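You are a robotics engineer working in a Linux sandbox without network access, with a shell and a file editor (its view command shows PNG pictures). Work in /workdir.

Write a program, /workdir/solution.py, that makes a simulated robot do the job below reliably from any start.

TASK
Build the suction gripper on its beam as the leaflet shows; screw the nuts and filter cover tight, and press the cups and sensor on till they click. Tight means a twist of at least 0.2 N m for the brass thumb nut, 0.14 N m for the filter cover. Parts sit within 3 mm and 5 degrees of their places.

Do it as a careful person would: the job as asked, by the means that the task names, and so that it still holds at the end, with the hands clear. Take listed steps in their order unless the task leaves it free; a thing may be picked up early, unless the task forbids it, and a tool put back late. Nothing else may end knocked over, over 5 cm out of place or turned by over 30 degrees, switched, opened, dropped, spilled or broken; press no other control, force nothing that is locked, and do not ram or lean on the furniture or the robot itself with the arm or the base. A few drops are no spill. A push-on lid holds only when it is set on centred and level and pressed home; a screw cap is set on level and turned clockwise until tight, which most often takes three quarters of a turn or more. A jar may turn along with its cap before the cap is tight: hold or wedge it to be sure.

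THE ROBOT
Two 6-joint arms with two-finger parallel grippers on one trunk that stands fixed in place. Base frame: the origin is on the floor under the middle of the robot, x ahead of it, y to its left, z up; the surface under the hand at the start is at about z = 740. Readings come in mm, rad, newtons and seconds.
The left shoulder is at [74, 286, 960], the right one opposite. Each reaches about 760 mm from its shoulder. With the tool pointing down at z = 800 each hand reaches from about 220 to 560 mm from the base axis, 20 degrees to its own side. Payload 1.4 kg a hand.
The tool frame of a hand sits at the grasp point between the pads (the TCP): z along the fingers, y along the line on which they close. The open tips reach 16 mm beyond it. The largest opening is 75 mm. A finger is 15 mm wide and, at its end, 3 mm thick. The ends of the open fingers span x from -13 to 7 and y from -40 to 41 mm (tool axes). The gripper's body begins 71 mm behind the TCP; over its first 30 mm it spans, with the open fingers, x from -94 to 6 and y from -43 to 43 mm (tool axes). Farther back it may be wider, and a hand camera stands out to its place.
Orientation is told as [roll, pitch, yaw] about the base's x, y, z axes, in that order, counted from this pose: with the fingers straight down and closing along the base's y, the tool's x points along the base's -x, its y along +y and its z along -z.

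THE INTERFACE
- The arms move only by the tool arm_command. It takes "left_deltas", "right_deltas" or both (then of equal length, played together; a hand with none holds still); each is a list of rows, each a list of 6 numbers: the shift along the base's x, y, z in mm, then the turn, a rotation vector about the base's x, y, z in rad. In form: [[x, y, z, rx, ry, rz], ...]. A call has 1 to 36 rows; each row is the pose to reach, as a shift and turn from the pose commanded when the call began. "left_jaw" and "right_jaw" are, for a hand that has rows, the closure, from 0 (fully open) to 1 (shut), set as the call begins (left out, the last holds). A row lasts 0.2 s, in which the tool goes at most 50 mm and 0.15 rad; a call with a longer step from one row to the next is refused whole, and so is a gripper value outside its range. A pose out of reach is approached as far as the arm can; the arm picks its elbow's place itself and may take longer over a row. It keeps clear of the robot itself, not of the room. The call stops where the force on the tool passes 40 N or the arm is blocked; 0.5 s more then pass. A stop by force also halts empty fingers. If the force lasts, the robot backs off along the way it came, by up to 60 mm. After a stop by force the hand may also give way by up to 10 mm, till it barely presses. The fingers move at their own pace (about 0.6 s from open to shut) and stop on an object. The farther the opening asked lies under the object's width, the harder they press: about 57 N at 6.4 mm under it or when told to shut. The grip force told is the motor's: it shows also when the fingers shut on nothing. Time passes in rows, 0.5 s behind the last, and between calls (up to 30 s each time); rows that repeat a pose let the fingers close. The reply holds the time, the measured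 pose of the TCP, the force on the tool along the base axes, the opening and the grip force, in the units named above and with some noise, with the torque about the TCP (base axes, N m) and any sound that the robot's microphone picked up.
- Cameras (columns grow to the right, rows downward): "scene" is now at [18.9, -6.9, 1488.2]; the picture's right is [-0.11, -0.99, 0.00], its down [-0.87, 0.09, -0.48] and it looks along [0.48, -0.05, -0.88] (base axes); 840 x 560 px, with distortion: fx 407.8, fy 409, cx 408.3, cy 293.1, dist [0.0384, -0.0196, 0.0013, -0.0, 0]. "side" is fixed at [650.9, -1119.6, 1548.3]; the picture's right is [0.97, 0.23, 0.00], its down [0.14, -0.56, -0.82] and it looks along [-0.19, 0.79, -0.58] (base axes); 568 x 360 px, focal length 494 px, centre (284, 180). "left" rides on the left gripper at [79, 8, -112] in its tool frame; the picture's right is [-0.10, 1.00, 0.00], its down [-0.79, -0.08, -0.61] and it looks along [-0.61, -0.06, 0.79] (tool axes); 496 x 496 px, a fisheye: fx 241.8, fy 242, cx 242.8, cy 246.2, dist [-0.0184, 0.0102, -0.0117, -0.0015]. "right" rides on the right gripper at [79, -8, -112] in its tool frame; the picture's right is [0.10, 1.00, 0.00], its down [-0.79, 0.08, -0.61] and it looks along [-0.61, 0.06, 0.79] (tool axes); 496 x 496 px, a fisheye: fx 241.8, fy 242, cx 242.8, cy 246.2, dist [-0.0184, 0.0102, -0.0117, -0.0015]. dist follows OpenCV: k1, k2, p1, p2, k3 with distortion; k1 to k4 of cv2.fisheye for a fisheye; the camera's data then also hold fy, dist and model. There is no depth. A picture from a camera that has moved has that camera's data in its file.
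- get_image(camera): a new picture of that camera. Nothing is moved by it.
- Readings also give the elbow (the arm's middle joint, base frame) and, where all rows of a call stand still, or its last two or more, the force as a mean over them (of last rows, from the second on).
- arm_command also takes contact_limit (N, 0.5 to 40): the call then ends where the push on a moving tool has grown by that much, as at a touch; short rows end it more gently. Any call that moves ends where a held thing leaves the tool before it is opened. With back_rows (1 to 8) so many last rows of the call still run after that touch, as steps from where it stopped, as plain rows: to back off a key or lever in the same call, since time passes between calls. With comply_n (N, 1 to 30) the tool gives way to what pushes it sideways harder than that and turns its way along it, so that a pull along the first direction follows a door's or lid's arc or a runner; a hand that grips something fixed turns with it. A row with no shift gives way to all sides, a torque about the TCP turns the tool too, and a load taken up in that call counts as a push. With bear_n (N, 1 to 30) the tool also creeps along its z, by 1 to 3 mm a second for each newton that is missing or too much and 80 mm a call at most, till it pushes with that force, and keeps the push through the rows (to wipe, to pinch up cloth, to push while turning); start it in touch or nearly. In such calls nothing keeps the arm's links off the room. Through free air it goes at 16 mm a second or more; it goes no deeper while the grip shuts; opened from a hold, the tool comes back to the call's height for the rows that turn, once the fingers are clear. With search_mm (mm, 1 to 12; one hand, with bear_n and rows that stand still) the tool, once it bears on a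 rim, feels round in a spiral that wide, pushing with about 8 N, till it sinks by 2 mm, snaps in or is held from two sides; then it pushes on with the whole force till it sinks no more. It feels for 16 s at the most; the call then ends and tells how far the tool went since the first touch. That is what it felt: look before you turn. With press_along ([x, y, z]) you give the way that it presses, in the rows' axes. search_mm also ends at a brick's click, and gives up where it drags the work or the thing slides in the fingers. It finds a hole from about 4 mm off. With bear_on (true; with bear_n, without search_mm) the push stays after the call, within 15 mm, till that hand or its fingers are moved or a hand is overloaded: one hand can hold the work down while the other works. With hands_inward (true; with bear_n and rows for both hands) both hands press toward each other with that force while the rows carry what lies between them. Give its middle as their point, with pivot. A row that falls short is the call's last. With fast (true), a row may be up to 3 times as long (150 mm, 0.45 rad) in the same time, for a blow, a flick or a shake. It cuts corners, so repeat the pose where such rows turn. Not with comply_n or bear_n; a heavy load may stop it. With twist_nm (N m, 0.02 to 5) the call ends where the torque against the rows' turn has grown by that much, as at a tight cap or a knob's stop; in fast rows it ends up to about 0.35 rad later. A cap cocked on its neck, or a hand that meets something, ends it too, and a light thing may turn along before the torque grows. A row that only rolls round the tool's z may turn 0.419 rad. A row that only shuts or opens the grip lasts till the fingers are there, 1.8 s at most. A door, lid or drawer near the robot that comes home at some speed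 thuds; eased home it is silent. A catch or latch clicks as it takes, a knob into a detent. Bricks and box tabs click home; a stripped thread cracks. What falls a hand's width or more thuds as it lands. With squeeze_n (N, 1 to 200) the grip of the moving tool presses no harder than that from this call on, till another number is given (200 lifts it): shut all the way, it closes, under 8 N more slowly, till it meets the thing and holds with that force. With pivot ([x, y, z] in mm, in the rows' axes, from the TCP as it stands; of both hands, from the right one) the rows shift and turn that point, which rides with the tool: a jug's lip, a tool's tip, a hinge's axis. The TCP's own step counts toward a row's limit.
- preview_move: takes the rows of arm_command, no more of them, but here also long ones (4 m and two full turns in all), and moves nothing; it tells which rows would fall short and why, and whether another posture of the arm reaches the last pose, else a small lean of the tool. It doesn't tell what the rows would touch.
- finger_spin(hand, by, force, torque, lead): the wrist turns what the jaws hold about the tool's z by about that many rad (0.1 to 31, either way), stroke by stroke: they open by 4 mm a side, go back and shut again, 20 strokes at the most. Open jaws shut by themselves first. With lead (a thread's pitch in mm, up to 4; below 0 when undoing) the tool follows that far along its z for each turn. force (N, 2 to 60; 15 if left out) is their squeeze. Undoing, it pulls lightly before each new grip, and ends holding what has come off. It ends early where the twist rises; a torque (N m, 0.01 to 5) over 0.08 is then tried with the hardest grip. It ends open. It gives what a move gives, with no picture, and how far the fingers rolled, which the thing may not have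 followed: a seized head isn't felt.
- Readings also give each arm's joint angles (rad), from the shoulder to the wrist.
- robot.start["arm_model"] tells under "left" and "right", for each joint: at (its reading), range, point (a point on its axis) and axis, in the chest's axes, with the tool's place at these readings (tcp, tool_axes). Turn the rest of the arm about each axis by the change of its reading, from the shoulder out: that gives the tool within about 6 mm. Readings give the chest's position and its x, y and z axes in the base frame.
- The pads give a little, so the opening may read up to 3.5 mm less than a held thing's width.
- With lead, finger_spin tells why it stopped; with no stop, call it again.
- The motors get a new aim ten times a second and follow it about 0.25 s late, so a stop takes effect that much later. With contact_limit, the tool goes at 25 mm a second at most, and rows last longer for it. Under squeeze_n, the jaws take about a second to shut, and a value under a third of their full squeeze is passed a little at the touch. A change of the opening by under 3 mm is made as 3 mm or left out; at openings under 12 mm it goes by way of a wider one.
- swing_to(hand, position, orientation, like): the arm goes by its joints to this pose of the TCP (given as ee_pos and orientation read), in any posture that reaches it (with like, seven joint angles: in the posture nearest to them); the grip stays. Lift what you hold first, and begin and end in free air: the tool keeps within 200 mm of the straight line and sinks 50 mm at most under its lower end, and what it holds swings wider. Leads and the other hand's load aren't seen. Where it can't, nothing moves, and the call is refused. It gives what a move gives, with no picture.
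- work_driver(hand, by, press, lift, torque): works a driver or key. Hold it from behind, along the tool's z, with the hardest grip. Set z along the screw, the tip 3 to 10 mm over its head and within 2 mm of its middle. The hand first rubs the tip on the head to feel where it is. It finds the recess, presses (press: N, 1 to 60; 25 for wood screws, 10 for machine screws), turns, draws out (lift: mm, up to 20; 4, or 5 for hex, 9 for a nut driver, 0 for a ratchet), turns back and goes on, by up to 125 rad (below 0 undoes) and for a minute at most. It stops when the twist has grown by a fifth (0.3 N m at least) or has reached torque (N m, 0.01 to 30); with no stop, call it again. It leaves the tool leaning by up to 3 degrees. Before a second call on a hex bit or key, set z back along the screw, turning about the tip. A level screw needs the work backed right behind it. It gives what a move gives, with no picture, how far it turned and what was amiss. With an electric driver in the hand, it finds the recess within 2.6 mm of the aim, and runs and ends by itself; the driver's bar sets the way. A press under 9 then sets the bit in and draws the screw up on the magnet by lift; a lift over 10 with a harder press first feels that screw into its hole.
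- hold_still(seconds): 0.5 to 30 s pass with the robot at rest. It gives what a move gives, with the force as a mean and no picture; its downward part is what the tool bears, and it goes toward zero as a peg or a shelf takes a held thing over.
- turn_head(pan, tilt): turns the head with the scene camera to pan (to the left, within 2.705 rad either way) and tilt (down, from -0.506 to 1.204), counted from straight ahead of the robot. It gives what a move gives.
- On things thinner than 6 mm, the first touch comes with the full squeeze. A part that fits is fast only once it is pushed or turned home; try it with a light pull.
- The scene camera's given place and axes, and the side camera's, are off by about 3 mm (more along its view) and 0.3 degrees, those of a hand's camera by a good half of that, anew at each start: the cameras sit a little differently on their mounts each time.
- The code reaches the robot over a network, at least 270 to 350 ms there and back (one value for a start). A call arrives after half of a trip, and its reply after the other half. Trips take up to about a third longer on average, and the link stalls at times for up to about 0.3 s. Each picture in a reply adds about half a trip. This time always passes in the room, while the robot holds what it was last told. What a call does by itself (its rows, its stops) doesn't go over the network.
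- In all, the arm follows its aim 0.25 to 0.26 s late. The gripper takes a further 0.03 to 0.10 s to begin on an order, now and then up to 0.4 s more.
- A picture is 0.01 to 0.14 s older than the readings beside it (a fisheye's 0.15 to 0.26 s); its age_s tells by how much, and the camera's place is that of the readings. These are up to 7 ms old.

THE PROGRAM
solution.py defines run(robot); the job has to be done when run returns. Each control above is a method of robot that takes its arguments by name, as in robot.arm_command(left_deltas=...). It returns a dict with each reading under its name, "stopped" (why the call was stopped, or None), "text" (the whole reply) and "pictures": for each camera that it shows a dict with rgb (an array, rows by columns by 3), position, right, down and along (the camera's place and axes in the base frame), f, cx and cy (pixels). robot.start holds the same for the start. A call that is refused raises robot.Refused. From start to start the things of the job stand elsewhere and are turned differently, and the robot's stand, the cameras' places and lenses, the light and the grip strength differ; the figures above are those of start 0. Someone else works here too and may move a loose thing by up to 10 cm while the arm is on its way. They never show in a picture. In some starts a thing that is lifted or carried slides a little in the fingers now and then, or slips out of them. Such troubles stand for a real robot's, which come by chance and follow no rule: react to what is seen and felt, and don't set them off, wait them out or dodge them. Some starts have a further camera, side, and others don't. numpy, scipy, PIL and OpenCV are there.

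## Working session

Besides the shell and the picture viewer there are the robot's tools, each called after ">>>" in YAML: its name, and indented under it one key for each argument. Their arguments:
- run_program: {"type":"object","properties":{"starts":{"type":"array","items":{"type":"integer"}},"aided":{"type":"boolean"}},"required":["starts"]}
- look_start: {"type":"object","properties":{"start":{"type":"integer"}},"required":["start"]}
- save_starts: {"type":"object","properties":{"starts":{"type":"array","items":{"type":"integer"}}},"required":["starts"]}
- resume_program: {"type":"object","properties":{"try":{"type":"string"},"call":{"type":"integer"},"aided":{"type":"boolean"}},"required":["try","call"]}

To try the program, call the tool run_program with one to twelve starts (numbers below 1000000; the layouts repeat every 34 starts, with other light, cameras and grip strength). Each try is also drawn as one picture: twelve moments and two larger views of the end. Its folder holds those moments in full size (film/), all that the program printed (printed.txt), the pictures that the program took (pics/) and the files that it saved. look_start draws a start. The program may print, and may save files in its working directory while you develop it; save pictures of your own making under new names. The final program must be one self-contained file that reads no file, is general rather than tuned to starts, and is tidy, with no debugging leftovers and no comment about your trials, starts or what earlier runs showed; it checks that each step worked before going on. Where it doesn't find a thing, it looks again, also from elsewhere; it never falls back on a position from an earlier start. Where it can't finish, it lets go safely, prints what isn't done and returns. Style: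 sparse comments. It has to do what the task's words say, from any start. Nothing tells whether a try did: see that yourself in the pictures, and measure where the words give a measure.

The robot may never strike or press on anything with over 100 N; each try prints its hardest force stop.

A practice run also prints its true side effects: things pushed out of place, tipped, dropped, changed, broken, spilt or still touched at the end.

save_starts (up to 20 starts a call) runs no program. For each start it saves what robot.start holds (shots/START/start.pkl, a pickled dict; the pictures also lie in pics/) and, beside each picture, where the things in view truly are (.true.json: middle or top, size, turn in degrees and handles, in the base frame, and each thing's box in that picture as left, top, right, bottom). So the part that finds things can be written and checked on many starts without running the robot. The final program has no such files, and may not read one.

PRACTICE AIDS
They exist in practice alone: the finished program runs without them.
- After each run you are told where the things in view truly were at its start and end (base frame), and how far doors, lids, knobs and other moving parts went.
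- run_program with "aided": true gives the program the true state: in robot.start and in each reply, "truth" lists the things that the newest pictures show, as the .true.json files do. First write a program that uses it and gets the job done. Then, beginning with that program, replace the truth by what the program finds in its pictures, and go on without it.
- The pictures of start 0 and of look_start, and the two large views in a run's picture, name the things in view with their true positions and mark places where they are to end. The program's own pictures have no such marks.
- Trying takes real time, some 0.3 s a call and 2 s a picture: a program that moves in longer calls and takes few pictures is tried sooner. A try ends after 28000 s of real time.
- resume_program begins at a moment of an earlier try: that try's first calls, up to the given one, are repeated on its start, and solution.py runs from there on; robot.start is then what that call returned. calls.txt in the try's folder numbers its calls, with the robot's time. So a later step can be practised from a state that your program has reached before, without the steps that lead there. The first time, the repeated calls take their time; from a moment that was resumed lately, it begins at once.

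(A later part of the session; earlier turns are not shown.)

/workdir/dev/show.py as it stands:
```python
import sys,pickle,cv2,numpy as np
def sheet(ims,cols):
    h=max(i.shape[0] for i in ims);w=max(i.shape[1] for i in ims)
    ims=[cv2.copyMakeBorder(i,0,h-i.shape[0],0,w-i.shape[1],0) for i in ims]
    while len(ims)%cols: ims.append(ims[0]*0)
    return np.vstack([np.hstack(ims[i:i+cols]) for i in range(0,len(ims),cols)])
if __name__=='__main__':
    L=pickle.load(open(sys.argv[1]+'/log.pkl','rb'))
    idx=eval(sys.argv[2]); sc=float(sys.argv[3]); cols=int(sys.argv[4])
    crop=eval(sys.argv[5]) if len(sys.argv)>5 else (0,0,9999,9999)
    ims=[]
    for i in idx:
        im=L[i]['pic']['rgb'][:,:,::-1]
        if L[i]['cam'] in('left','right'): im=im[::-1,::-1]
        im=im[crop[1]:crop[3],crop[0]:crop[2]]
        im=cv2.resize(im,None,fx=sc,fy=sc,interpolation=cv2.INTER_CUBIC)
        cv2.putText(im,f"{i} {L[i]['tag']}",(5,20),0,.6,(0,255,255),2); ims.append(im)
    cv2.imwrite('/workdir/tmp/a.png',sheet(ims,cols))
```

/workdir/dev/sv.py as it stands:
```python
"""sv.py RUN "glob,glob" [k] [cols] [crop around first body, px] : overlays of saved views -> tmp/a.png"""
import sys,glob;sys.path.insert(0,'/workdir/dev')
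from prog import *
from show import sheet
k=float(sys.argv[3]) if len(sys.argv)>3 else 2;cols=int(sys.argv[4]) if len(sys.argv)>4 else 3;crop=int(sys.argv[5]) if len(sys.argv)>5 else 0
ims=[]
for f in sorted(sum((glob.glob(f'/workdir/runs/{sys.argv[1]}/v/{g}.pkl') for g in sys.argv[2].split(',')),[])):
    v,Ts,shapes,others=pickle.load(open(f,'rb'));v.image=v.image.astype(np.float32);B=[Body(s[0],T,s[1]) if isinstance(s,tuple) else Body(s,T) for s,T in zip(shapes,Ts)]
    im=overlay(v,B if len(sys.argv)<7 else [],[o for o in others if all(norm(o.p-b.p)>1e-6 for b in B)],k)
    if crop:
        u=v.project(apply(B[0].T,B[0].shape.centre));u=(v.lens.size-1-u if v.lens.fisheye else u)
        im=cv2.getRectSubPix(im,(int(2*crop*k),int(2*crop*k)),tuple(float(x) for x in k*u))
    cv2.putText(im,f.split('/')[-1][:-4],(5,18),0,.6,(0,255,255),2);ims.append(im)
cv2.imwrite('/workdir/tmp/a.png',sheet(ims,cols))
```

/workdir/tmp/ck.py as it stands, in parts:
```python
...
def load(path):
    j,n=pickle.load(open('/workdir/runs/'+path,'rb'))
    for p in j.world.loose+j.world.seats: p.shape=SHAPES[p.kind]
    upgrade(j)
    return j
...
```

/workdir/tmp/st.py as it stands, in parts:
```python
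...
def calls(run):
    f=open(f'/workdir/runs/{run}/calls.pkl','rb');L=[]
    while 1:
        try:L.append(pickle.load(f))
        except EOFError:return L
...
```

```bash
cd /workdir; cat dev/x/short.py dev/x/full.py; cat dev/hook.py | head -120; cat src/40_world.py
```

```text
T0=time.time();_ck=checkpoint;_step=Job.step
class End(BaseException): pass
def checkpoint(job,shaken):
    _ck(job,shaken)
    left=[s.kind for s in job.world.seats if not s.fast and s.kind not in('nut','cup')]
    if time.time()-T0>32*60 or (not left and not shaken): note('END',left);raise Trouble('end')
def step(self,kind):
    return _step(self,next((s.kind for s in self.world.seats if not s.fast and s.kind not in('nut','cup')),'sensor'))
Job.step=step

T0=time.time();_ck=checkpoint
def checkpoint(job,shaken):
    _ck(job,shaken)
    if time.time()-T0>85*60: note('END by time');raise Trouble('time')

# ======== development hook
import pickle,sys,time
np.set_printoptions(precision=2,suppress=True,linewidth=200)
LOG=open('log.txt','a',buffering=1) if os.path.basename(os.getcwd())[:3].isdigit() else sys.stdout
class Tap:
    def __init__(s,robot,n=0):
        s.r=robot;s.start=robot.start;s.Refused=robot.Refused;s.n=n;s.t=0;s.truth=robot.start.get('truth');s.f=open('calls.pkl','wb')
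        pickle.dump(('start',{},dict(robot.start)),s.f)
    def __getattr__(s,name):
        if name.startswith('__'): raise AttributeError(name)
        def call(**kw):
            r=getattr(s.r,name)(**kw);s.n+=1;s.t=r.get('t',s.t);s.truth=r.get('truth',s.truth)
            pickle.dump((name,kw,dict(r)),s.f);s.f.flush()
            extra=[f'{k}={v}' for k,v in r.items() if v is not None and not k.startswith(('left_','right_','chest','head')) and 'joints allow' not in k and k not in('t','text','pictures','truth','stops so far')]
            if extra and name!='get_image': note('   !',*extra)
            return r
        return call
    def __reduce__(s): return (int,())
TAP=[None]
def note(*a):
    t=TAP[0];print(f'{t.n:4d} {t.t:6.1f}' if t else '',*[np.round(x,2) if isinstance(x,(float,np.ndarray)) else x for x in a],file=LOG)
def overlay(view,bodies,others=(),k=2):
    im=cv2.resize((255*np.clip(view.image[:,:,::-1]/255.,0,1)**.9).astype(np.uint8),None,fx=k,fy=k,interpolation=cv2.INTER_CUBIC)
    for b in bodies:
        P,G,g,w=view.outline([b],[o for o in list(bodies)+list(others) if o is not b])
        if not len(P): continue
        uv,n=view.lens.across(inv(view.C),P,G);d,q=match(view.image,uv,n,g,2.5)
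        for u,a,c in zip(uv,d,q): cv2.circle(im,tuple(np.round(k*(u+.5)-.5).astype(int)),1 if k>2 else 0,(0,255,0) if c>0 and abs(a)<.7 else (0,255,255) if c>0 else (0,0,255),-1)
    return im[::-1,::-1].copy() if view.lens.fisheye else im
def snap(tag,view,bodies=(),others=()):
    os.makedirs('v',exist_ok=True);im=view.image;view.image=np.clip(im,0,400).astype(np.float16)
    pickle.dump((view,[b.T for b in bodies],[b.shape for b in bodies],[Body(b.shape,b.T) for b in others]),open(f'v/{TAP[0].n:04d}_{tag.replace(" ","_")}.pkl','wb'));view.image=im
def deg(x): return np.r_[x[:3],np.degrees(x[3:])]
def guarded(robot):
    import traceback
    try: run(robot)
    except Exception as e:
        traceback.print_exc(file=LOG);print('EXC',repr(e)[:200])
NAMES={'blue cross arm':'cross arm','white filter element':'filter','brass thumb nut':'nut','red suction cup':'cup'}
RESUME=None
def tap(robot):
    TAP[0]=Tap(robot);return TAP[0]
def restored(job):
    if not RESUME: return job
    j,n=pickle.load(open('/workdir/runs/'+RESUME,'rb'));j.robot=job.robot;job.robot.n=n;j.begin=lambda:None
    for a in j.arms: a.robot=job.robot
    for p in j.world.loose+j.world.seats: p.shape=SHAPES[p.kind]
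    upgrade_job(j)
    return j
def checkpoint(job,shaken):
    if shaken: return
    job.__dict__.pop('begin',None);os.makedirs('ck',exist_ok=True)
    pickle.dump((job,TAP[0].n),open(f'ck/{TAP[0].n}.pkl','wb'));note('checkpoint','cpu',round(time.process_time()))
def true_of(b):
    T=[t for t in TAP[0].truth or [] if norm(np.array(t['centre'][:2])-b.centre[:2])<15 and NAMES.get(t['name'])==b.kind]
    return [(t['centre'],t['tilt'],t['yaw'],t['foot_top_z']) for t in T]
def describe(m):
    return f"{m.cost:5.1f} {m.part.kind:9s} at {m.part.centre[:2].round()} tilt {np.degrees(tilt_of(m.part.T)):.0f} {m.hold.arm.name} h{m.hold.handle.point,m.hold.handle.axis,m.hold.handle.lift}{' PINCH %.0f'%np.degrees(m.hold.handle.roll) if m.hold.handle.reach!=GRIP else ''} o{m.hold.opening:.0f} pick({np.degrees(wrap(m.heading)):.0f},{np.degrees(m.lean):.0f}) -> {'SEAT '+str(m.seat.p[:2].round()) if m.seat else m.spot} ({np.degrees(wrap(m.end_heading)):.0f},{np.degrees(m.end_lean):.0f})"
def upgrade_job(j):
    j.__dict__.setdefault('attempt',None);j.world.__dict__.setdefault('blobs',[]);j.world.__dict__.setdefault('vacated',[])
    for a in j.arms: a.__dict__.setdefault('failures',[])
    for p in j.world.loose+j.world.seats: p.__dict__.setdefault('inspected',False);p.__dict__.setdefault('score',1.0)
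def my_start():
    b=os.path.basename(os.getcwd());return int(b.split('start')[1].split('_')[0]) if 'start' in b else int(os.environ.get('START',0))


# ---------------------------------------------------------------- the table

CELL = 2.5
GRID = np.stack(np.meshgrid(np.arange(100, 1020, CELL), np.arange(-620, 620, CELL), indexing="ij"), -1)
PLATFORM = 168, 865     # front edge and top of the platform that carries the arms
OTHER, WOOD, GREY, GOLD, RED, BLUE = range(6)
KINDS_BY_TINT = {BLUE: ["cross arm"], GOLD: ["nut", "sensor"], RED: ["cup"], GREY: ["cover", "filter"]}
TILTS = {"nut": (45, 90, 135), "cup": (80,), "filter": (90,), "cover": (90,)}


def cells(X):
    ij = np.clip(np.round((X[..., :2] - GRID[0, 0]) / CELL).astype(int), 0, np.array(GRID.shape[:2]) - 1)
    return ij[..., 0], ij[..., 1]


def disc(radius):
    n = int(radius / CELL + 0.5)
    return (np.hypot(*np.mgrid[-n:n + 1, -n:n + 1]) * CELL <= radius + 0.5).astype(np.uint8)


def tint_of(colour):
    r, g, b = np.moveaxis(colour, -1, 0)
    rules = [(r > 1.6 * g + 4, RED), (b > 1.5 * r + 6, BLUE), ((g > 1.6 * b + 4) & (r > g), GOLD),
             (b > 0.84 * r, GREY), (g > 70, WOOD)]
    return np.select(*zip(*rules), OTHER).astype(np.uint8)


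class Level:
    """What some views show at each cell of a level, apart from the bodies already known."""

    def __init__(self, views, height, area, known, top):
        self.views, self.area = views, area
        self.points = np.c_[GRID[area], np.full(area.sum(), TABLE + height)]
        self.tints, self.greens, self.weights = [], [], []
        for view in views:
            uv = np.zeros(GRID.shape)
            uv[area] = view.project(self.points)
            colour = sample(view.image, uv)[area]
            self.tints.append(tint_of(colour))
            self.greens.append(colour[:, 1].copy())
            D = self.points - view.eye
            far, ground = norm(D, axis=1), self.points - D * (height - 1) / D[:, 2:]
            self.weights.append(view.shows(self.points) * np.minimum(280 / far, 1.4)**3 * (far < 560) * top[cells(ground)])
        self.doubt = 0.02 + 0.12 * sum(self.weights)
        self.explain(known)

    def explain(self, bodies):
        for view, tints, greens, weights in zip(self.views, self.tints, self.greens, self.weights):
            k = np.flatnonzero(weights)
            D = self.points[k] - view.eye
            depth, colour, who = cast(bodies, view.eye, unit(D))
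            k, far, depth, colour = (a[who != -1] for a in (k, norm(D, axis=1), depth, colour))
            alike = (tints[k] != GREY) | ((greens[k] > 0.58 * colour[:, 1]) & (greens[k] < 1.25 * colour[:, 1]))
            weights[k[(depth < far) | ((tint_of(colour) == tints[k]) & alike)]] = 0

    def share(self, tint):
        votes = np.zeros(self.area.shape, np.float32)
        votes[self.area] = sum(w * (t == tint) for t, w in zip(self.tints, self.weights)) / (sum(self.weights) + self.doubt)
        return votes


def find_rectangle(votes, width, length, yaws, rim=8):
    """The rectangle that stands out best from its rim: how well, and its pose on the table."""
    n = int((np.hypot(width, length) / 2 + rim) / CELL) + 1
    spots, best = np.moveaxis(np.mgrid[-n:n + 1, -n:n + 1], 0, -1) * CELL, (-1, None)
    for yaw in yaws:
        out = (abs(spots @ rz(yaw)[:2, :2]) - [width / 2, length / 2]).max(-1)
        inner = np.clip(0.5 - out / CELL, 0, 1)
        ring = np.clip(0.5 - (out - rim) / CELL, 0, 1) - inner
        merit = cv2.filter2D(votes, -1, inner / inner.sum() - 0.7 * ring / ring.sum(), borderType=cv2.BORDER_CONSTANT)
        ij = np.unravel_index(merit.argmax(), merit.shape)
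        if merit[ij] > best[0]:
            best = merit[ij], pose(rz(yaw), (*GRID[ij], TABLE))
    return best


def draw(heights, body):
    """Raises a height map to the top of each of the body's solids."""
    for solid in body.shape.solids:
        X = apply(body.T, solid.hull)
        lo, hi = cells(X.min(0) - CELL), cells(X.max(0) + CELL)
        patch = heights[lo[0]:hi[0] + 1, lo[1]:hi[1] + 1]
        outline = cv2.convexHull(np.round((X[:, :2] - GRID[lo])[:, ::-1] / CELL * 16).astype(np.int32))
        inside = cv2.fillConvexPoly(np.zeros(patch.shape, np.uint8), outline, 1, shift=4) > 0
        patch[inside] = np.maximum(patch[inside], X[:, 2].max())


class World:
    def __init__(self, beam):
        self.beam, self.seats = beam, seats_on(beam)
        self.plates, self.leaflet, self.loose, self.blobs, self.vacated = [], [], [], [], []
        self.top, self.wall = np.ones(GRID.shape[:2], bool), np.inf

    @property
    def fitted(self):
        return [seat for seat in self.seats if seat.filled]

    @property
    def bars(self):
        return [seat for seat in self.fitted if seat.kind == "cross arm"]

    @property
    def marks(self):
        """The things whose places are known best."""
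        return [self.beam] + [seat for seat in self.seats if seat.fast and seat.kind in ("cross arm", "nut")]

    def bodies(self, *without):
        return [b for b in [self.beam] + self.plates + self.leaflet + self.loose + self.fitted if b not in without]

    def around(self, body, reach=150):
        return [b for b in self.bodies(body) if norm(b.centre - body.centre) < b.shape.radius + body.shape.radius + reach]

    def missing(self, kind):
        return max(NEEDED[kind] - sum(p.kind == kind for p in self.loose + self.fitted), 0)

    def ground(self):
        """Heights of the table, the robot's own platform and the leaflet."""
        heights = np.where(GRID[..., 0] < PLATFORM[0], PLATFORM[1], TABLE).astype(np.float32)
        heights[GRID[..., 0] < 108] = 1000
        for body in self.leaflet:
            foot = (GRID - body.p[:2]) @ rz(yaw_of(body.T))[:2, :2]
            under = (foot[..., 0] > -3) & (abs(foot[..., 1]) < body.shape.hull[:, 1].max() + 3)
            heights[under] += np.minimum((foot[under, 0] + 3) * np.tan(LEAFLET_SLOPE), 270)
        return heights

    def map_table(self, views):
        """Finds the table's top, the leaflet and the plates."""
        everywhere = np.ones(GRID.shape[:2], bool)
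        level = Level(views, 1, everywhere, [self.beam], everywhere)
        wood, grey = level.share(WOOD), level.share(GREY)
        _, labels, stats, _ = cv2.connectedComponentsWithStats(cv2.erode((wood > 0.5).astype(np.uint8), disc(4)))
        outline = cv2.findNonZero((labels == 1 + stats[1:, cv2.CC_STAT_AREA].argmax()).astype(np.uint8))
        self.top = cv2.dilate(cv2.fillConvexPoly(np.zeros(wood.shape, np.uint8), cv2.convexHull(outline), 1), disc(4)) > 0
        self.wall = GRID[self.top][:, 1].max()
        foot = np.minimum(np.roll(grey, -2, 0), np.roll(wood, 3, 0)) * (abs(GRID[..., 0] - self.beam.p[0] - 150) < 120)
        merit, T = find_rectangle(foot, 8, 420, rad(np.arange(-20, 20.1, 0.5)))
        note('leaflet',merit,T[:3,3])
        self.leaflet = [Body(LEAFLET, T @ pose(ry(-LEAFLET_SLOPE), (-4, 0, 0)))] if merit > 0.25 else []
        votes, self.plates = Level(views, PLATE_TOP, self.top, [self.beam] + self.leaflet, self.top).share(GREY), []
        for shape in PLATES:
            merit, T = find_rectangle(votes, *np.ptp(shape.hull, axis=0)[:2], rad(np.arange(0, 180, 3)))
            if merit > 0.5:
                plate = Body(shape, T)
                locate(self.best_views(views, plate.centre, 4), plate, self.bodies(), [2, 2, 0.01, 1e-4, 1e-4, 0.03], (4, 3, 2))
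                self.plates.append(plate)
                footprint = np.zeros_like(votes)
                draw(footprint, plate)
                votes[footprint > 0] = 0

    def best_views(self, views, point, count):
        """The nearest views with a free sight of the point, from different sides."""
        ring = point + corners((-12, 12), (-12, 12), (0, 8))
        known, ranked, chosen = self.bodies(), [], []
        for view in views:
            far = norm(ring - view.eye, axis=1)
            clear = view.shows(ring) & (cast(known, view.eye, unit(ring - view.eye))[0] > far - 10)
            if clear.mean() > 0.6:
                ranked.append((clear.mean()**2 / far.mean(), view))
        while ranked and len(chosen) < count:
            ranked.sort(key=lambda r: r[0])
            chosen.append(ranked.pop()[1])
            way = unit(chosen[-1].eye - point)
            ranked = [(w * min(1, 0.55 + 0.6 * norm(unit(v.eye - point) - way)), v) for w, v in ranked]
        return chosen

    def resting(self, kind, R, xy, floor=0):
        """A part turned by R with its middle over xy: on the table or a plate, or on a higher floor."""
        shape = SHAPES[kind]
        on_plate = any(p.shape.distance(apply(inv(p.T), [[*xy, TABLE + 4]]))[0] < 0 for p in self.plates)
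        z = TABLE + (floor or PLATE_TOP * on_plate) - (shape.hull @ R[2]).min()
        return Part(kind, pose(R, (*(xy - R[:2] @ shape.centre), z)))

    def guesses(self, kind, xy, yaw, usual, floor):
        """Ways in which a part may rest, each with the spread of its fit."""
        flat, turning, free = [5, 5, 0.01, 1e-4, 1e-4, 1e-4], [5, 5, 0.01, 1e-4, 1e-4, 0.2], [5, 5, 2, 0.15, 0.15, 0.25]
        ways = [rz(a) for a in np.arange(12) * np.pi / 6]
        if kind == "cross arm":
            turns = [(rz(yaw), turning)] if usual else [(rz(yaw) @ ry(rad(a)), free) for a in (90, -90, 110, -110)]
        elif kind == "sensor":
            faces = (ry(np.pi / 2), np.eye(3), rx(np.pi)) if usual else (rx(np.pi / 2),)
            turns = [(R @ face, turning) for face in faces for R in ways[:6 if abs(face[2, 2]) > 0.5 else 12]]
        elif usual:
            turns = [(np.eye(3), flat)] + [(rx(np.pi), flat)] * (kind in ("nut", "cup"))
        else:
            turns = [(R @ ry(rad(a)), free) for a in TILTS[kind] for R in ways] + [(rx(np.pi), flat)] * (kind == "cover")
        return [(self.resting(kind, R, xy, floor), spread) for R, spread in turns]

    def identify(self, views, kinds, xy, yaw, floor):
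        """The kind and pose that best explain the edges round a spot: score and part."""
        views = self.best_views(views, np.r_[xy, TABLE + floor + 12], 3)
        others = [b for b in self.bodies() if norm(b.centre[:2] - xy) < b.shape.radius + 150]
        best = (0.0, None)
        for usual in (True, False):
            for kind in kinds if best[0] < 0.7 else ():
                tried = [(locate(views[:1], part, others, spread, (6, 4, 3, 2)), part, spread)
                         for part, spread in self.guesses(kind, xy, yaw, usual, floor)]
                for _, part, spread in sorted(tried, key=lambda t: -t[0])[:6]:
                    locate(views[::-1], part, others, spread, (4, 3, 2))
                    score = locate(views, part, others, np.minimum(spread, [1, 1, 1, 0.05, 0.05, 0.05]), (3, 2))
                    score -= 0.1 * (not usual or part.T[2, 2] < -0.9) + 0.06 * max(abs(self.support_gap(part, others)) - 1.5, 0)
                    best = max(best, (score, part), key=lambda b: b[0])
        if best[1] and best[1].kind == "sensor" and sum(seam(view, best[1]) for view in views) < -0.03:
            best[1].T = best[1].flipped.T
        return best

    @staticmethod
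    def support_gap(part, others):
        """How far a part floats over what is under and round it; below 0 where it overlaps."""
        X = apply(part.T, np.vstack([part.shape.hull, part.shape.centre]))
        return min([X[:, 2].min() - TABLE] + [b.shape.distance(apply(inv(b.T), X)).min() for b in others])

    def search(self, views):
        """Adds the parts that the views show and that are not yet known, on the table and on the work."""
        (taken, work), self.blobs = np.zeros((2, *self.top.shape), np.float32), []
        for body in self.leaflet:
            draw(taken, body)
        draw(work, self.beam)
        top = cv2.erode(self.top.astype(np.uint8), disc(3)) > 0
        area = top & (cv2.dilate(taken, disc(6)) == 0) & (work == 0) & (GRID[..., 0] < 860)
        for body in self.bars:
            draw(work, body)
        found = self.search_level(Level(views, 12, area, self.bodies(), top), KINDS_BY_TINT)
        if self.missing("filter") or self.missing("cover"):
            found += self.search_level(Level(views, 22, area, self.bodies(), top), [GREY])
        for floor in (BEAM_TOP, BEAM_TOP - BAR_FOOT + BAR_TOP) if self.bars else ():
            area = cv2.dilate((abs(work - TABLE - floor) < 1).astype(np.uint8), disc(8)) > 0
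            tints = [tint for tint in (GOLD, RED) if any(map(self.missing, KINDS_BY_TINT[tint]))]
            found += self.search_level(Level(views, floor + 9, area, self.bodies(), top), tints, floor) if tints else []
        return found

    def search_level(self, level, tints, floor=0):
        taken, spot, found = np.zeros(GRID.shape[:2], np.float32), disc(7), []
        for part in self.loose:
            draw(taken, part)
        for tint in tints:
            kinds, untried = KINDS_BY_TINT[tint], (cv2.dilate(taken, disc(4)) == 0).astype(np.float32)
            for _ in range(NEEDED[kinds[0]] + 5):
                votes = level.share(tint) * untried
                dense = cv2.filter2D(votes, -1, spot / spot.sum())
                if dense.max() < (0.4 if tint == GREY else 0.5) or (tint == GREY and not any(map(self.missing, kinds))):
                    break
                if tint == BLUE:
                    merit, T = find_rectangle(votes, 22, 140, rad(np.arange(0, 180, 6)))
                    xy, yaw = T[:2, 3], yaw_of(T)
                    if merit < 0.3:
                        break
                else:
                    xy, yaw = GRID[np.unravel_index(dense.argmax(), dense.shape)], 0.0
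                    for _ in range(4):
                        w = (votes > 0.6 * dense.max()) * (norm(GRID - xy, axis=-1) < 24) + 1e-12
                        xy = np.tensordot(w, GRID, 2) / w.sum()
                score, part = self.identify(level.views, kinds, xy, yaw, floor)
                note('  blob', kinds, floor, xy, float(dense.max()), score, part and (part.kind, part.centre.round(1), round(np.degrees(tilt_of(part.T)))))
                untried[norm(GRID - xy, axis=-1) < 20] = 0
                if part and score + 0.4 * dense.max() > (0.62 if self.missing(part.kind) and not floor else 0.75):
                    part.score = score
                    self.loose.append(part)
                    found.append(part)
                    level.explain([part])
                else:
                    self.blobs.append((score + 0.4 * dense.max(), kinds, xy))
        return found

    def suspects(self):
        """Spots of the right colour for a missing part at which the last search made out nothing."""
        blobs = sorted(self.blobs, key=lambda blob: -blob[0])
        return [xy for merit, kinds, xy in blobs if merit > 0.33 and any(map(self.missing, kinds))]

    def absent(self, view, part, fit):
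        """Whether a view shows plainly that the part is not where it was."""
        if fit.count < 15 or fit.score > 0.4:
            return False
        points = apply(fit.D @ part.T, part.shape.centre + 0.6 * (part.shape.edges(UP)[0] - part.shape.centre))
        points = points[view.shows(points)]
        _, colour, who = cast([part.moved(fit.D)] + self.around(part), view.eye, unit(points - view.eye))
        if (who == 0).sum() < 20:
            return False
        seen = sample(view.image, view.project(points[who == 0])[None])[0]
        glare = seen[:, 1] > 1.2 * COLOUR["table"][1]
        agree = np.mean(glare | (tint_of(seen) == tint_of(colour[who == 0])))
        note('   absent?', part.kind, part.centre, fit.score, fit.count, agree)
        return agree < (0.7 if fit.score < 0.08 else 0.5)

    def recheck(self, view, point, without):
        """Forgets the parts near a point that have been moved, and returns them."""
        near = [p for p in self.loose if p is not without and norm(p.centre - point) < 130 + p.shape.radius
                and not any(norm(p.centre - place) < 6 for place in self.vacated)]
        spread = [2.5, 2.5, 1.0, 1e-4, 1e-4, 0.03]
        gone = [p for p in near if self.absent(view, p, view.fit([p], self.around(p), spread, (5, 3, 2), p.centre))]
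        self.loose = [p for p in self.loose if p not in gone]
        self.vacated += [p.centre for p in gone]
        return gone
```

```bash
cd /workdir; cat tmp/ov.sh tmp/ot.sh tmp/L.sh; bash tmp/ov.sh 043_start25 170 | head -60
```

```text
#!/bin/bash
# overview: run start
grep -E "TROUBLE|=====|END| press |screw |aim lost|Traceback" runs/$1/log.txt | sed -E 's/h\(\(0, 0, [0-9]+\), (None|[0-9]), 0\) //; s/Trouble\(//; s/ +/ /g' | cut -c1-${2:-150}
#!/bin/bash
# troubles with the move before, repeated lines collapsed
grep -E "TROUBLE|=====|END| press |screw |Traceback" runs/$1/log.txt | sed -E 's/h\(\(0, 0, [0-9]+\), (None|[0-9]), 0\) //; s/Trouble\(//; s/ +/ /g' | grep -B1 TROUBLE | grep -v '^--' | awk '{k=$0; sub(/^ *[0-9]+ [0-9.]+ /,"",k); if (k!=last) print; last=k}' | cut -c1-${2:-130}
L () { awk -v a=$2 -v b=$3 '$1>=a && $1<=b' runs/${RUN:-042}_start$1/log.txt | grep -vE " look |checkpoint" | sed -E 's/ +/ /g' | cut -c1-${4:-170}; }
 102 240.4 ===== 1.4 cross arm at [471. 155.] tilt 0 left o38 pick(-102,20) -> SEAT [536. 129.] (0,20)
 133 300.1 ===== 3.2 cup at [ 595. -157.] tilt 0 right o39 pick(15,25) -> [ 370. -385.] (-15,25)
 153 341.8 ===== 0.2 cross arm at [366. 43.] tilt 0 right o38 pick(38,20) -> SEAT [ 537. -148.] (0,20)
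 181 391.2 ===== 2.1 cross arm at [378. 232.] tilt 0 left o38 pick(-94,25) -> SEAT [536. 37.] (0,25)
 268 567.4 TROUBLE 'no cross arm was found')
 328 692.1 TROUBLE 'no cross arm was found')
 388 817.0 TROUBLE 'no cross arm was found')
 448 942.1 TROUBLE 'no cross arm was found')
 508 1067.0 TROUBLE 'no cross arm was found')
 568 1191.8 TROUBLE 'no cross arm was found')
 628 1317.0 TROUBLE 'no cross arm was found')
 688 1442.2 TROUBLE 'no cross arm was found')
 748 1567.5 TROUBLE 'no cross arm was found')
 808 1692.2 TROUBLE 'no cross arm was found')
 868 1817.9 TROUBLE 'no cross arm was found')
 928 1943.0 TROUBLE 'no cross arm was found')
 988 2067.6 TROUBLE 'no cross arm was found')
1048 2192.2 TROUBLE 'no cross arm was found')
1108 2316.7 TROUBLE 'no cross arm was found')
1168 2441.7 TROUBLE 'no cross arm was found')
1228 2567.2 TROUBLE 'no cross arm was found')
1288 2692.6 TROUBLE 'no cross arm was found')
1348 2818.2 TROUBLE 'no cross arm was found')
1408 2942.5 TROUBLE 'no cross arm was found')
1468 3067.3 TROUBLE 'no cross arm was found')
```

```bash
cd /workdir; bash tmp/ov.sh 043_start44 170 | head -70
```

```text
 37 91.6 ===== 0.6 cross arm at [387. 88.] tilt 0 right o38 pick(86,20) -> SEAT [445. -74.] (-0,20)
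 40 103.4 TROUBLE Moved('a part nearby has been moved')
 48 124.4 ===== 0.6 cross arm at [386. 87.] tilt 0 right o38 pick(86,20) -> SEAT [445. -74.] (-0,20)
 82 186.7 ===== 3.1 cup at [ 373. -142.] tilt 0 right o39 pick(30,20) -> [ 560. -297.5] (0,20)
 103 225.4 ===== 3.1 cup at [ 516. -173.] tilt 0 right o39 pick(15,20) -> [ 517.5 -410. ] (-15,20)
 120 255.9 ===== 0.5 cross arm at [315. 58.] tilt 0 right o38 pick(98,20) -> SEAT [ 445. -166.] (-0,20)
 162 332.5 ===== 0.6 cross arm at [247. 68.] tilt 0 left o38 pick(-88,20) -> SEAT [446. 111.] (-0,20)
 187 380.4 ===== 1.6 cross arm at [265. 256.] tilt 0 left o38 pick(-88,15) -> SEAT [445. 19.] (-0,15)
 216 432.7 ===== 0.1 nut at [521. 343.] tilt 0 left o42 pick(7,20) -> SEAT [445. 19.] (-38,20)
 243 479.9 screw nut left [ 20. 22.5 -97.5]
 329 747.5 ===== 0.1 nut at [516. 183.] tilt 0 left o42 pick(-15,20) -> SEAT [446. 111.] (-22,20)
 355 791.1 screw nut left [ 20. 37.5 -82.5]
 429 1035.8 ===== 0.7 nut at [459. 233.] tilt 0 left o42 pick(-60,25) -> SEAT [445. -74.] (-45,25)
 455 1081.2 screw nut right [ 20. 90. -30.]
 539 1346.4 ===== 4.8 nut at [198. 103.] tilt 0 left o42 pick(-22,-5) -> [307.5 25. ] (-45,-5)
 543 1358.3 TROUBLE Moved('the nut is not where it was')
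 588 1460.1 ===== 5.1 nut at [196. 103.] tilt 0 right o42 pick(150,50) -> SEAT [ 445. -166.] (22,50)
 592 1475.0 TROUBLE 'the right arm fell short')
 593 1476.0 TROUBLE 'the right arm fell short')
 594 1477.0 TROUBLE 'the right arm fell short')
 595 1478.0 TROUBLE 'the right arm fell short')
 596 1479.1 TROUBLE 'the right arm fell short')
 597 1480.1 TROUBLE 'the right arm fell short')
 598 1481.1 TROUBLE 'the right arm fell short')
 599 1482.1 TROUBLE 'the right arm fell short')
 600 1483.2 TROUBLE 'the right arm fell short')
 601 1484.2 TROUBLE 'the right arm fell short')
 602 1485.2 TROUBLE 'the right arm fell short')
 603 1486.2 TROUBLE 'the right arm fell short')
 604 1487.2 TROUBLE 'the right arm fell short')
 606 1491.1 ===== 5.3 nut at [196. 103.] tilt 0 left o42 pick(-22,-10) -> [280. -17.5] (-60,-10)
 608 1502.4 aim lost [-48.02 -38.6 54.03 -32.62 -33.19 -4.77] [-1. -1. -1. 0. 1. 1.] [-0.3 -0.7 -0.8]
 614 1514.0 TROUBLE Moved('the nut is not where it was')
 629 1552.8 ===== 5.3 nut at [195. 101.] tilt 0 left o42 pick(-22,-10) -> [280. -17.5] (-60,-10)
 633 1563.6 TROUBLE Moved('the nut is not where it was')
 648 1601.4 ===== 5.3 nut at [195. 102.] tilt 0 left o42 pick(-22,-10) -> [280. -17.5] (-60,-10)
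 652 1612.5 TROUBLE Moved('the nut is not where it was')
 667 1650.5 ===== 5.3 nut at [196. 102.] tilt 0 left o42 pick(-22,-10) -> [280. -17.5] (-60,-10)
 671 1661.7 TROUBLE Moved('the nut is not where it was')
 680 1685.1 TROUBLE 'the left arm fell short')
 684 1698.1 aim lost [ -1.72 -26.22 48.1 -39.8 -3.57 7.95] [-1. 1. 1. 1. -1. 1.] [ 1.1 -0.4 0.4]
 696 1729.5 ===== 5.3 nut at [196. 102.] tilt 0 left o42 pick(-22,-10) -> [280. -17.5] (-60,-10)
 700 1740.3 TROUBLE Moved('the nut is not where it was')
 715 1774.4 ===== 5.2 nut at [197. 103.] tilt 0 left o42 pick(-30,-10) -> [280. -17.5] (-60,-10)
 721 1792.0 TROUBLE Moved('the nut is not where it was')
```

```bash
cd /workdir; export RUN=043; . tmp/L.sh; L 25 1 102 200 | head -70; echo; L 25 200 270 200 | head -30; python3 - <<'E'
import pickle
f=open('/workdir/runs/043_start25/calls.pkl','rb');s=pickle.load(f)[2]
for t in s['truth']: print(t['name'],t['centre'],t['yaw'],t['tilt'])
E
```

```text
 3 6.5 search 0.64 492 0.85 461 [ 1.68 -12.29 -0.06 0.01 0.13 0.01]
 18 38.8 search 0.14 482 0.86 456 [ 6.52 -8.94 -4.02 -0.79 -1.46 0.68]
 30 63.5 leaflet 0.56476754 [677.5 -12.5 740. ]
 30 63.5 blob ['cross arm'] 0 [472.5 155. ] 0.89 0.64 ('cross arm', array([470.7, 155.3, 763.4]), 0)
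 30 63.5 blob ['cross arm'] 0 [377.5 227.5] 0.89 0.66 ('cross arm', array([378.3, 231.6, 763.4]), 0)
 30 63.5 blob ['cross arm'] 0 [367.5 45. ] 0.89 0.73 ('cross arm', array([365.7, 43.4, 763.4]), 0)
 30 63.5 blob ['nut', 'sensor'] 0 [468.97 5.81] 0.89 0.82 ('nut', array([469.4, 5.1, 747. ]), 0)
 30 63.5 blob ['nut', 'sensor'] 0 [306.54 149.87] 0.89 0.65 ('nut', array([305.8, 151.1, 747. ]), 0)
 30 63.5 blob ['nut', 'sensor'] 0 [ 532.03 -425.33] 0.88 0.68 ('sensor', array([ 532.3, -425.1, 749. ]), 90)
 30 63.5 blob ['nut', 'sensor'] 0 [620.44 359.06] 0.88 0.7 ('nut', array([622.2, 359.4, 747. ]), 0)
 30 63.5 blob ['nut', 'sensor'] 0 [430. 293.59] 0.85 0.49 ('nut', array([430.7, 296.8, 750.9]), 45)
 30 63.5 blob ['cup'] 0 [610.16 -76.09] 0.89 0.79 ('cup', array([606.4, -76.6, 751.5]), 0)
 30 63.5 blob ['cup'] 0 [ 467.54 -109.36] 0.89 0.93 ('cup', array([ 465.8, -109.8, 751.5]), 0)
 30 63.5 blob ['cup'] 0 [443.27 -47.9 ] 0.89 0.91 ('cup', array([443. , -48.7, 751.5]), 0)
 30 63.5 blob ['cup'] 0 [ 625.81 -225.95] 0.89 0.85 ('cup', array([ 621.9, -225.1, 751.5]), 0)
 30 63.5 blob ['cup'] 0 [ 641.99 -330.31] 0.89 0.86 ('cup', array([ 638. , -329. , 751.5]), 0)
 30 63.5 blob ['cup'] 0 [ 598.87 -157.22] 0.89 0.83 ('cup', array([ 594.7, -157.3, 751.5]), 0)
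 30 63.5 blob ['cup'] 0 [ 409.62 -436.14] 0.88 0.82 ('cup', array([ 407.7, -435.1, 751.5]), 0)
 30 63.5 blob ['cup'] 0 [ 307.11 -110.53] 0.88 0.6 ('cup', array([ 307.4, -112.1, 751.5]), 0)
 30 63.5 blob ['cover', 'filter'] 0 [ 369.94 -321.63] 0.89 0.93 ('cover', array([ 367.1, -318.5, 757.7]), 0)
 30 63.5 blob ['cover', 'filter'] 0 [406.66 255.6 ] 0.67 0.06 ('cover', array([409. , 255.7, 757.7]), 0)
 30 63.5 blob ['cover', 'filter'] 0 [406.58 305.37] 0.66 0.04 ('filter', array([411.7, 304.6, 751. ]), 0)
 30 63.5 blob ['cover', 'filter'] 0 [332.88 -96.71] 0.66 0.06 ('cover', array([ 337.6, -100.3, 762.8]), 85)
 30 63.5 blob ['cover', 'filter'] 0 [ 844.85 -205.15] 0.65 0.11 ('filter', array([ 842. , -205.4, 747.2]), 90)
 30 63.5 blob ['cover', 'filter'] 0 [430.6 337.05] 0.64 0.01 ('filter', array([431.4, 334.5, 751. ]), 0)
 30 63.5 blob ['cover', 'filter'] 0 [ 463.52 -211.41] 0.82 0.47 ('filter', array([ 463.2, -211. , 751.1]), 0)
 95 218.8 blob ['nut', 'sensor'] 0 [ 532.03 -425.61] 0.89 0.59 ('sensor', array([ 532. , -425.6, 749. ]), 90)
 102 240.4 blob ['nut', 'sensor'] 0 [432.25 292.89] 0.84 0.87 ('nut', array([432.1, 293. , 747. ]), 0)
 102 240.4 ===== 1.4 cross arm at [471. 155.] tilt 0 left h((0, 0, 22), 0, 0) o38 pick(-102,20) -> SEAT [536. 129.] (0,20)

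 200 433.6 read [-0.87 0.83 14.24]
 201 433.6 held cross arm 0.86 143 [-0. -0.01 -0.04 -0.07 -0.02 0.01] 21.0 range 0.0 -0.0
 201 433.6 twirl cross arm [-1.32 0.88 12.69] 0.86 [ 7.78 -5.43 -0.2 ] 21.0 []
 202 436.0 push [-2.37 -0.63 10.64] [ 4.67 -3.27 3.23]
 203 438.1 push [-2.67 -0.45 8.29] [-3.15 0.19 9.98]
 204 439.9 push [-2.82 -0.36 7.76] [-4.37 1. 12.88]
 205 441.6 ! stopped=stopped in row 4 (left hand): the force on the tool passed its limit at 40 N (the readings are from after the stop); the commanded pose is now the measured one stopped in row 4 (l
 205 441.6 push [-2.14 -0.78 -1.43] [-1.5 0.71 4. ]
 206 441.6 held cross arm 0.86 129 [ 0.01 -0.02 0.28 -0.04 0.93 0.07] 21.0 range 0.0 -0.0
 206 441.6 twirl cross arm [-1.24 0.18 0.36] 0.96 [-1.5 0.71 4. ] 21.0 []
 210 447.6 measure cross arm 0.9 167 [-0.24 0.06 -0.31 -0.07 0.18 -0.03]
 268 567.4 TROUBLE Trouble('no cross arm was found')
blue cross arm [372.0, 31.0, 763.0] 127.0 0
blue cross arm [386.0, 219.0, 763.0] -5.0 0
blue cross arm [327.0, 265.0, 763.0] 2.0 0
blue cross arm [478.0, 141.0, 763.0] 168.0 0
white filter element [469.0, -224.0, 751.0] 78.0 0
brass thumb nut [313.0, 138.0, 747.0] 76.0 0
red suction cup [472.0, -123.0, 751.0] 118.0 0
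red suction cup [602.0, -170.0, 751.0] -96.0 0
brass thumb nut [440.0, 279.0, 747.0] -97.0 0
red suction cup [412.0, -446.0, 751.0] 171.0 0
red suction cup [450.0, -62.0, 751.0] 32.0 0
brass thumb nut [476.0, -8.0, 747.0] -77.0 0
red suction cup [313.0, -123.0, 751.0] 115.0 0
red suction cup [644.0, -342.0, 751.0] -169.0 0
brass thumb nut [632.0, 345.0, 747.0] -87.0 0
red suction cup [629.0, -238.0, 751.0] -43.0 0
```

View /workdir/runs/043_start25/film.png

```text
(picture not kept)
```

```bash
cd /workdir; cat tmp/ck.py; ls runs/043_start25/ck | head -20; ls runs/043_start25/v | head -20; cat > tmp/t1.py <<'E'
from ck import *
j=load('043_start25/ck/102.pkl');w=j.world
pts=GRID[w.top];import cv2
h=cv2.convexHull(pts.astype(np.float32))[:,0];print(cv2.approxPolyDP(h,6,True)[:,0],w.wall)
E
cd tmp; python3 t1.py; cat w2.py
```

```text
import sys,pickle;sys.path.insert(0,'/workdir/dev');import prog;from prog import *
sys.modules['prog']=prog
def load(path):
    j,n=pickle.load(open('/workdir/runs/'+path,'rb'))
    for p in j.world.loose+j.world.seats: p.shape=SHAPES[p.kind]
    upgrade(j)
    return j
def upgrade(j):
    if hasattr(prog,'upgrade_job'): prog.upgrade_job(j)
def showholds(P,p,rel=None):
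    for h in P.holds(p,rel or Relief(P.world,p)):
        i,k=lowest_index(h.costs);print('   ',h.arm.name,h.handle.point,h.handle.axis,h.handle.lift,h.opening,round(np.degrees(wrap(h.headings[i]))),round(np.degrees(LEANS[k])),h.costs[i,k].round(1))
1050.pkl
1110.pkl
1170.pkl
1230.pkl
1290.pkl
133.pkl
1350.pkl
1410.pkl
153.pkl
181.pkl
210.pkl
270.pkl
30.pkl
330.pkl
390.pkl
450.pkl
510.pkl
570.pkl
630.pkl
690.pkl
0003_survey.pkl
0005_survey.pkl
0007_survey.pkl
0009_survey.pkl
0011_survey.pkl
0013_survey.pkl
0015_survey.pkl
0018_survey.pkl
0020_survey.pkl
0022_survey.pkl
0024_survey.pkl
0026_survey.pkl
0028_survey.pkl
0030_survey.pkl
0032_survey.pkl
0034_survey.pkl
0036_survey.pkl
0038_survey.pkl
0040_survey.pkl
0042_survey.pkl
from ck import *
import glob,json
for run in sys.argv[2:]:
    f=min(glob.glob(f'/workdir/runs/{run}/ck/*.pkl'),key=lambda f:int(f.split('/')[-1][:-4]));n=int(f.split('/')[-1][:-4])
    j=load(f[len('/workdir/runs/'):]);w=j.world;w.loose=[];V=[]
    for g in sorted(glob.glob(f'/workdir/runs/{run}/v/*survey.pkl')):
        if int(g.split('/')[-1][:4])<=n:
            v=pickle.load(open(g,'rb'))[0];v.image=v.image.astype(np.float32)
            if v.score: V.append(v)
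    if sys.argv[1]=='q': prog.note=lambda *a:None
    t=time.time();w.search(V)
    s=int(run.split('start')[1])%34;T={}
    for g in glob.glob(f'/workdir/shots/{s}/pics/*.true.json'):
        for x in json.load(open(g))['things']: T[(x['name'],tuple(x['centre']))]=x
    print(run,len(V),{k:w.missing(k) for k in NEEDED if w.missing(k)},len(w.loose),round(time.time()-t),'s',[(p.kind,p.centre[:2].round().tolist(),round(np.degrees(tilt_of(p.T))),round(p.score,2)) for p in w.loose if p.score<.4 or not p.upright])
    for x in T.values():
        p=min(w.loose,key=lambda p:norm(p.centre[:2]-x['centre'][:2]))
        if norm(p.centre-x['centre'])>20 or abs(np.degrees(tilt_of(p.T))-x['tilt'])>15: print('    WRONG',x['name'],x['centre'],x['tilt'],p.kind,p.centre.round(),round(np.degrees(tilt_of(p.T))))Traceback (most recent call last):
  File "/workdir/tmp/t1.py", line 2, in <module>
    j=load('043_start25/ck/102.pkl');w=j.world
  File "/workdir/tmp/ck.py", line 4, in load
    j,n=pickle.load(open('/workdir/runs/'+path,'rb'))
                    ~~~~^^^^^^^^^^^^^^^^^^^^^^^^^^^^
FileNotFoundError: [Errno 2] No such file or directory: '/workdir/runs/043_start25/ck/102.pkl'
```

```bash
cd /workdir/tmp; cat > t1.py <<'E'
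from ck import *
import glob
for d in sorted(glob.glob('/workdir/runs/04[23]*')):
    f=min(glob.glob(d+'/ck/*.pkl'),key=lambda f:int(f.split('/')[-1][:-4]))
    j=load(f[len('/workdir/runs/'):]);w=j.world
    pts=GRID[w.top]
    h=cv2.convexHull(pts.astype(np.float32))[:,0];print(d[-12:],cv2.approxPolyDP(h,12,True)[:,0].round().astype(int).tolist(),w.wall)
E
python3 t1.py
```

```text
s/042_start1 [[890, 495], [335, 500], [332, -432], [860, -432], [935, -390], [938, 448]] 500.0
/042_start13 [[895, 495], [340, 495], [338, -432], [885, -435], [948, -385], [950, 448]] 500.0
/042_start16 [[985, -428], [978, 495], [382, 500], [382, -430]] 500.0
/042_start17 [[788, 440], [240, 450], [238, -480], [710, -482], [788, -472], [842, -432], [848, 385]] 452.5
/042_start18 [[888, 495], [335, 498], [335, -430], [915, -428], [942, -375], [945, 385], [942, 452]] 500.0
/042_start19 [[788, 485], [238, 492], [235, -435], [780, -432], [842, -390], [842, 442]] 495.0
s/042_start2 [[908, -495], [942, -438], [938, 302], [922, 410], [882, 435], [338, 438], [335, -492]] 440.0
/042_start23 [[880, -482], [935, -435], [928, 392], [902, 442], [328, 448], [330, -485]] 447.5
/042_start28 [[882, 445], [320, 438], [328, -490], [868, -482], [925, -440], [930, 392]] 445.0
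/042_start31 [[840, 395], [735, 440], [232, 442], [230, -490], [730, -490], [840, -442]] 442.5
/042_start32 [[892, 488], [338, 495], [332, -435], [902, -438], [935, -395], [940, 442]] 495.0
s/042_start8 [[885, -428], [938, -388], [932, 452], [910, 495], [330, 498], [332, -432]] 502.5
/043_start14 [[895, 400], [808, 442], [288, 445], [282, -485], [790, -488], [892, -440]] 447.5
/043_start21 [[840, 422], [285, 435], [285, -495], [812, -498], [892, -448], [892, 388]] 437.5
/043_start22 [[780, 485], [230, 495], [230, -435], [725, -432], [835, -395], [835, 442]] 497.5
/043_start25 [[828, 448], [510, 458], [430, 382], [272, 110], [278, -478], [788, -475], [885, -428], [885, 405]] 457.5
/043_start29 [[842, 398], [780, 432], [235, 440], [235, -490], [730, -490], [840, -442]] 442.5
s/043_start3 [[788, 495], [235, 500], [238, -430], [732, -430], [845, -388], [852, 448]] 505.0
/043_start33 [[788, -448], [785, 392], [700, 440], [180, 445], [178, -488], [675, -490]] 447.5
/043_start36 [[920, -490], [935, -435], [918, 438], [330, 440], [330, -490]] 442.5
/043_start44 [[728, 432], [182, 438], [182, -492], [678, -492], [790, -448], [792, 390]] 440.0
s/043_start5 [[792, 482], [235, 492], [232, -438], [725, -438], [842, -395], [848, 445]] 497.5
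/043_start57 [[932, 448], [332, 445], [335, -480], [882, -482], [940, -438]] 450.0
s/043_start9 [[898, 408], [810, 450], [285, 448], [285, -482], [800, -485], [892, -435]] 450.0
```

```bash
cd /workdir; export RUN=043; . tmp/L.sh; L 44 539 612 220 | head -50; python3 dev/sv.py 043_start44 "054*refit*,061*refit*,063*refit*" 2 3 200; ls runs/043_start44/v | grep -E "^0(54|61|63)"
```

```text
 539 1346.4 measure nut 0.64 105 [-0.15 0.21 0.32 0.85 -0.29 -0. ]
 539 1346.4 ===== 4.8 nut at [198. 103.] tilt 0 left h((0, 0, 13), None, 0) o42 pick(-22,-5) -> [307.5 25. ] (-45,-5)
 543 1358.3 refit nut 0.01 96 [ 0.19 -0.12 0.03 0. 0. -0. ] [197.92 102.86 747. ]
 543 1358.3 absent? nut [197.92 102.86 747. ] 0.01 96.09 0.25
 543 1358.3 TROUBLE Moved('the nut is not where it was')
 558 1397.4 blob ['nut', 'sensor'] 0 [198.86 99.39] 0.88 0.25 ('nut', array([195.1, 98.8, 747. ]), 0)
 558 1397.4 blob ['nut', 'sensor'] 0 [ 272.26 -366.09] 0.79 0.05 ('sensor', array([ 272. , -365.9, 749. ]), 90)
 558 1397.4 blob ['cup'] 0 [ 209.95 -232.55] 0.51 0.24 ('cup', array([ 208.3, -230. , 749.6]), 77)
 588 1460.1 blob ['nut', 'sensor'] 0 [196.55 102.79] 0.89 0.71 ('nut', array([196.4, 103.2, 747. ]), 0)
 588 1460.1 ===== 5.1 nut at [196. 103.] tilt 0 right h((0, 0, 13), None, 0) o42 pick(150,50) -> SEAT [ 445. -166.] (22,50)
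 591 1473.0 refit nut 0.25 107 [-6.6 4.36 0.78 0. 0. -0. ] [196.41 103.19 747. ]
 591 1473.0 absent? nut [196.41 103.19 747. ] 0.25 107.23 0.96
 591 1473.0 flipped? 0.21 135
 592 1475.0 ! right hand out of reach, approached as far as the arm can=row 2 (row 2: the arm would meet the robot's body; short by 4.0 mm and 0.0 rad)
 592 1475.0 TROUBLE Trouble('the right arm fell short')
 593 1476.0 ! right hand out of reach, approached as far as the arm can=row 1 (row 1: the arm would meet the robot's body; short by 8.0 mm and 0.035 rad)
 593 1476.0 TROUBLE Trouble('the right arm fell short')
 594 1477.0 ! right hand out of reach, approached as far as the arm can=row 1 (row 1: the arm would meet the robot's body; short by 10.0 mm and 0.035 rad)
 594 1477.0 TROUBLE Trouble('the right arm fell short')
 595 1478.0 ! right hand out of reach, approached as far as the arm can=row 1 (row 1: the arm would meet the robot's body; short by 12.0 mm and 0.035 rad)
 595 1478.0 TROUBLE Trouble('the right arm fell short')
 596 1479.1 ! right hand out of reach, approached as far as the arm can=row 1 (row 1: the arm would meet the robot's body; short by 9.0 mm and 0.017 rad)
 596 1479.1 TROUBLE Trouble('the right arm fell short')
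 597 1480.1 ! right hand out of reach, approached as far as the arm can=row 1 (row 1: the arm would meet the robot's body; short by 5.0 mm and 0.017 rad)
 597 1480.1 TROUBLE Trouble('the right arm fell short')
 598 1481.1 ! right hand out of reach, approached as far as the arm can=row 1 (row 1: the arm would meet the robot's body; short by 11.0 mm and 0.035 rad)
 598 1481.1 TROUBLE Trouble('the right arm fell short')
 599 1482.1 ! right hand out of reach, approached as far as the arm can=row 1 (row 1: the arm would meet the robot's body; short by 4.0 mm and 0.017 rad)
 599 1482.1 TROUBLE Trouble('the right arm fell short')
 600 1483.2 ! right hand out of reach, approached as far as the arm can=row 1 (row 1: the arm would meet the robot's body; short by 6.0 mm and 0.017 rad)
 600 1483.2 TROUBLE Trouble('the right arm fell short')
 601 1484.2 ! right hand out of reach, approached as far as the arm can=row 1 (row 1: the arm would meet the robot's body; short by 7.0 mm and 0.017 rad)
 601 1484.2 TROUBLE Trouble('the right arm fell short')
 602 1485.2 ! right hand out of reach, approached as far as the arm can=row 1 (row 1: the arm would meet the robot's body; short by 10.0 mm and 0.035 rad)
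 602 1485.2 TROUBLE Trouble('the right arm fell short')
 603 1486.2 ! right hand out of reach, approached as far as the arm can=row 1 (row 1: the arm would meet the robot's body; short by 8.0 mm and 0.035 rad)
 603 1486.2 TROUBLE Trouble('the right arm fell short')
 604 1487.2 ! right hand out of reach, approached as far as the arm can=row 1 (row 1: the arm would meet the robot's body; short by 12.0 mm and 0.035 rad)
 604 1487.2 TROUBLE Trouble('the right arm fell short')
 606 1491.1 ===== 5.3 nut at [196. 103.] tilt 0 left h((0, 0, 13), None, 0) o42 pick(-22,-10) -> [280. -17.5] (-60,-10)
 608 1502.4 aim lost [-48.02 -38.6 54.03 -32.62 -33.19 -4.77] [-1. -1. -1. 0. 1. 1.] [-0.3 -0.7 -0.8]
 612 1511.1 refit nut 0.21 91 [-1.3 -3.31 0. 0. 0. -0. ] [196.41 103.19 747. ]
 612 1511.1 absent? nut [196.41 103.19 747. ] 0.21 91.44 0.5
 612 1511.1 flipped? 0.12 84
0543_refit.pkl
0549_inspect.pkl
0612_refit.pkl
0614_refit.pkl
0633_refit.pkl
0639_inspect.pkl
```

```bash
cd /workdir; cat dev/sv.py; python3 dev/sv.py 043_start44 "0543*,0612*,0633*,0591*" 1 4 0
```

```text
"""sv.py RUN "glob,glob" [k] [cols] [crop around first body, px] : overlays of saved views -> tmp/a.png"""
import sys,glob;sys.path.insert(0,'/workdir/dev')
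from prog import *
from show import sheet
k=float(sys.argv[3]) if len(sys.argv)>3 else 2;cols=int(sys.argv[4]) if len(sys.argv)>4 else 3;crop=int(sys.argv[5]) if len(sys.argv)>5 else 0
ims=[]
for f in sorted(sum((glob.glob(f'/workdir/runs/{sys.argv[1]}/v/{g}.pkl') for g in sys.argv[2].split(',')),[])):
    v,Ts,shapes,others=pickle.load(open(f,'rb'));v.image=v.image.astype(np.float32);B=[Body(s[0],T,s[1]) if isinstance(s,tuple) else Body(s,T) for s,T in zip(shapes,Ts)]
    im=overlay(v,B if len(sys.argv)<7 else [],[o for o in others if all(norm(o.p-b.p)>1e-6 for b in B)],k)
    if crop:
        u=v.project(apply(B[0].T,B[0].shape.centre));u=(v.lens.size-1-u if v.lens.fisheye else u)
        im=cv2.getRectSubPix(im,(int(2*crop*k),int(2*crop*k)),tuple(float(x) for x in k*u))
    cv2.putText(im,f.split('/')[-1][:-4],(5,18),0,.6,(0,255,255),2);ims.append(im)
cv2.imwrite('/workdir/tmp/a.png',sheet(ims,cols))
```

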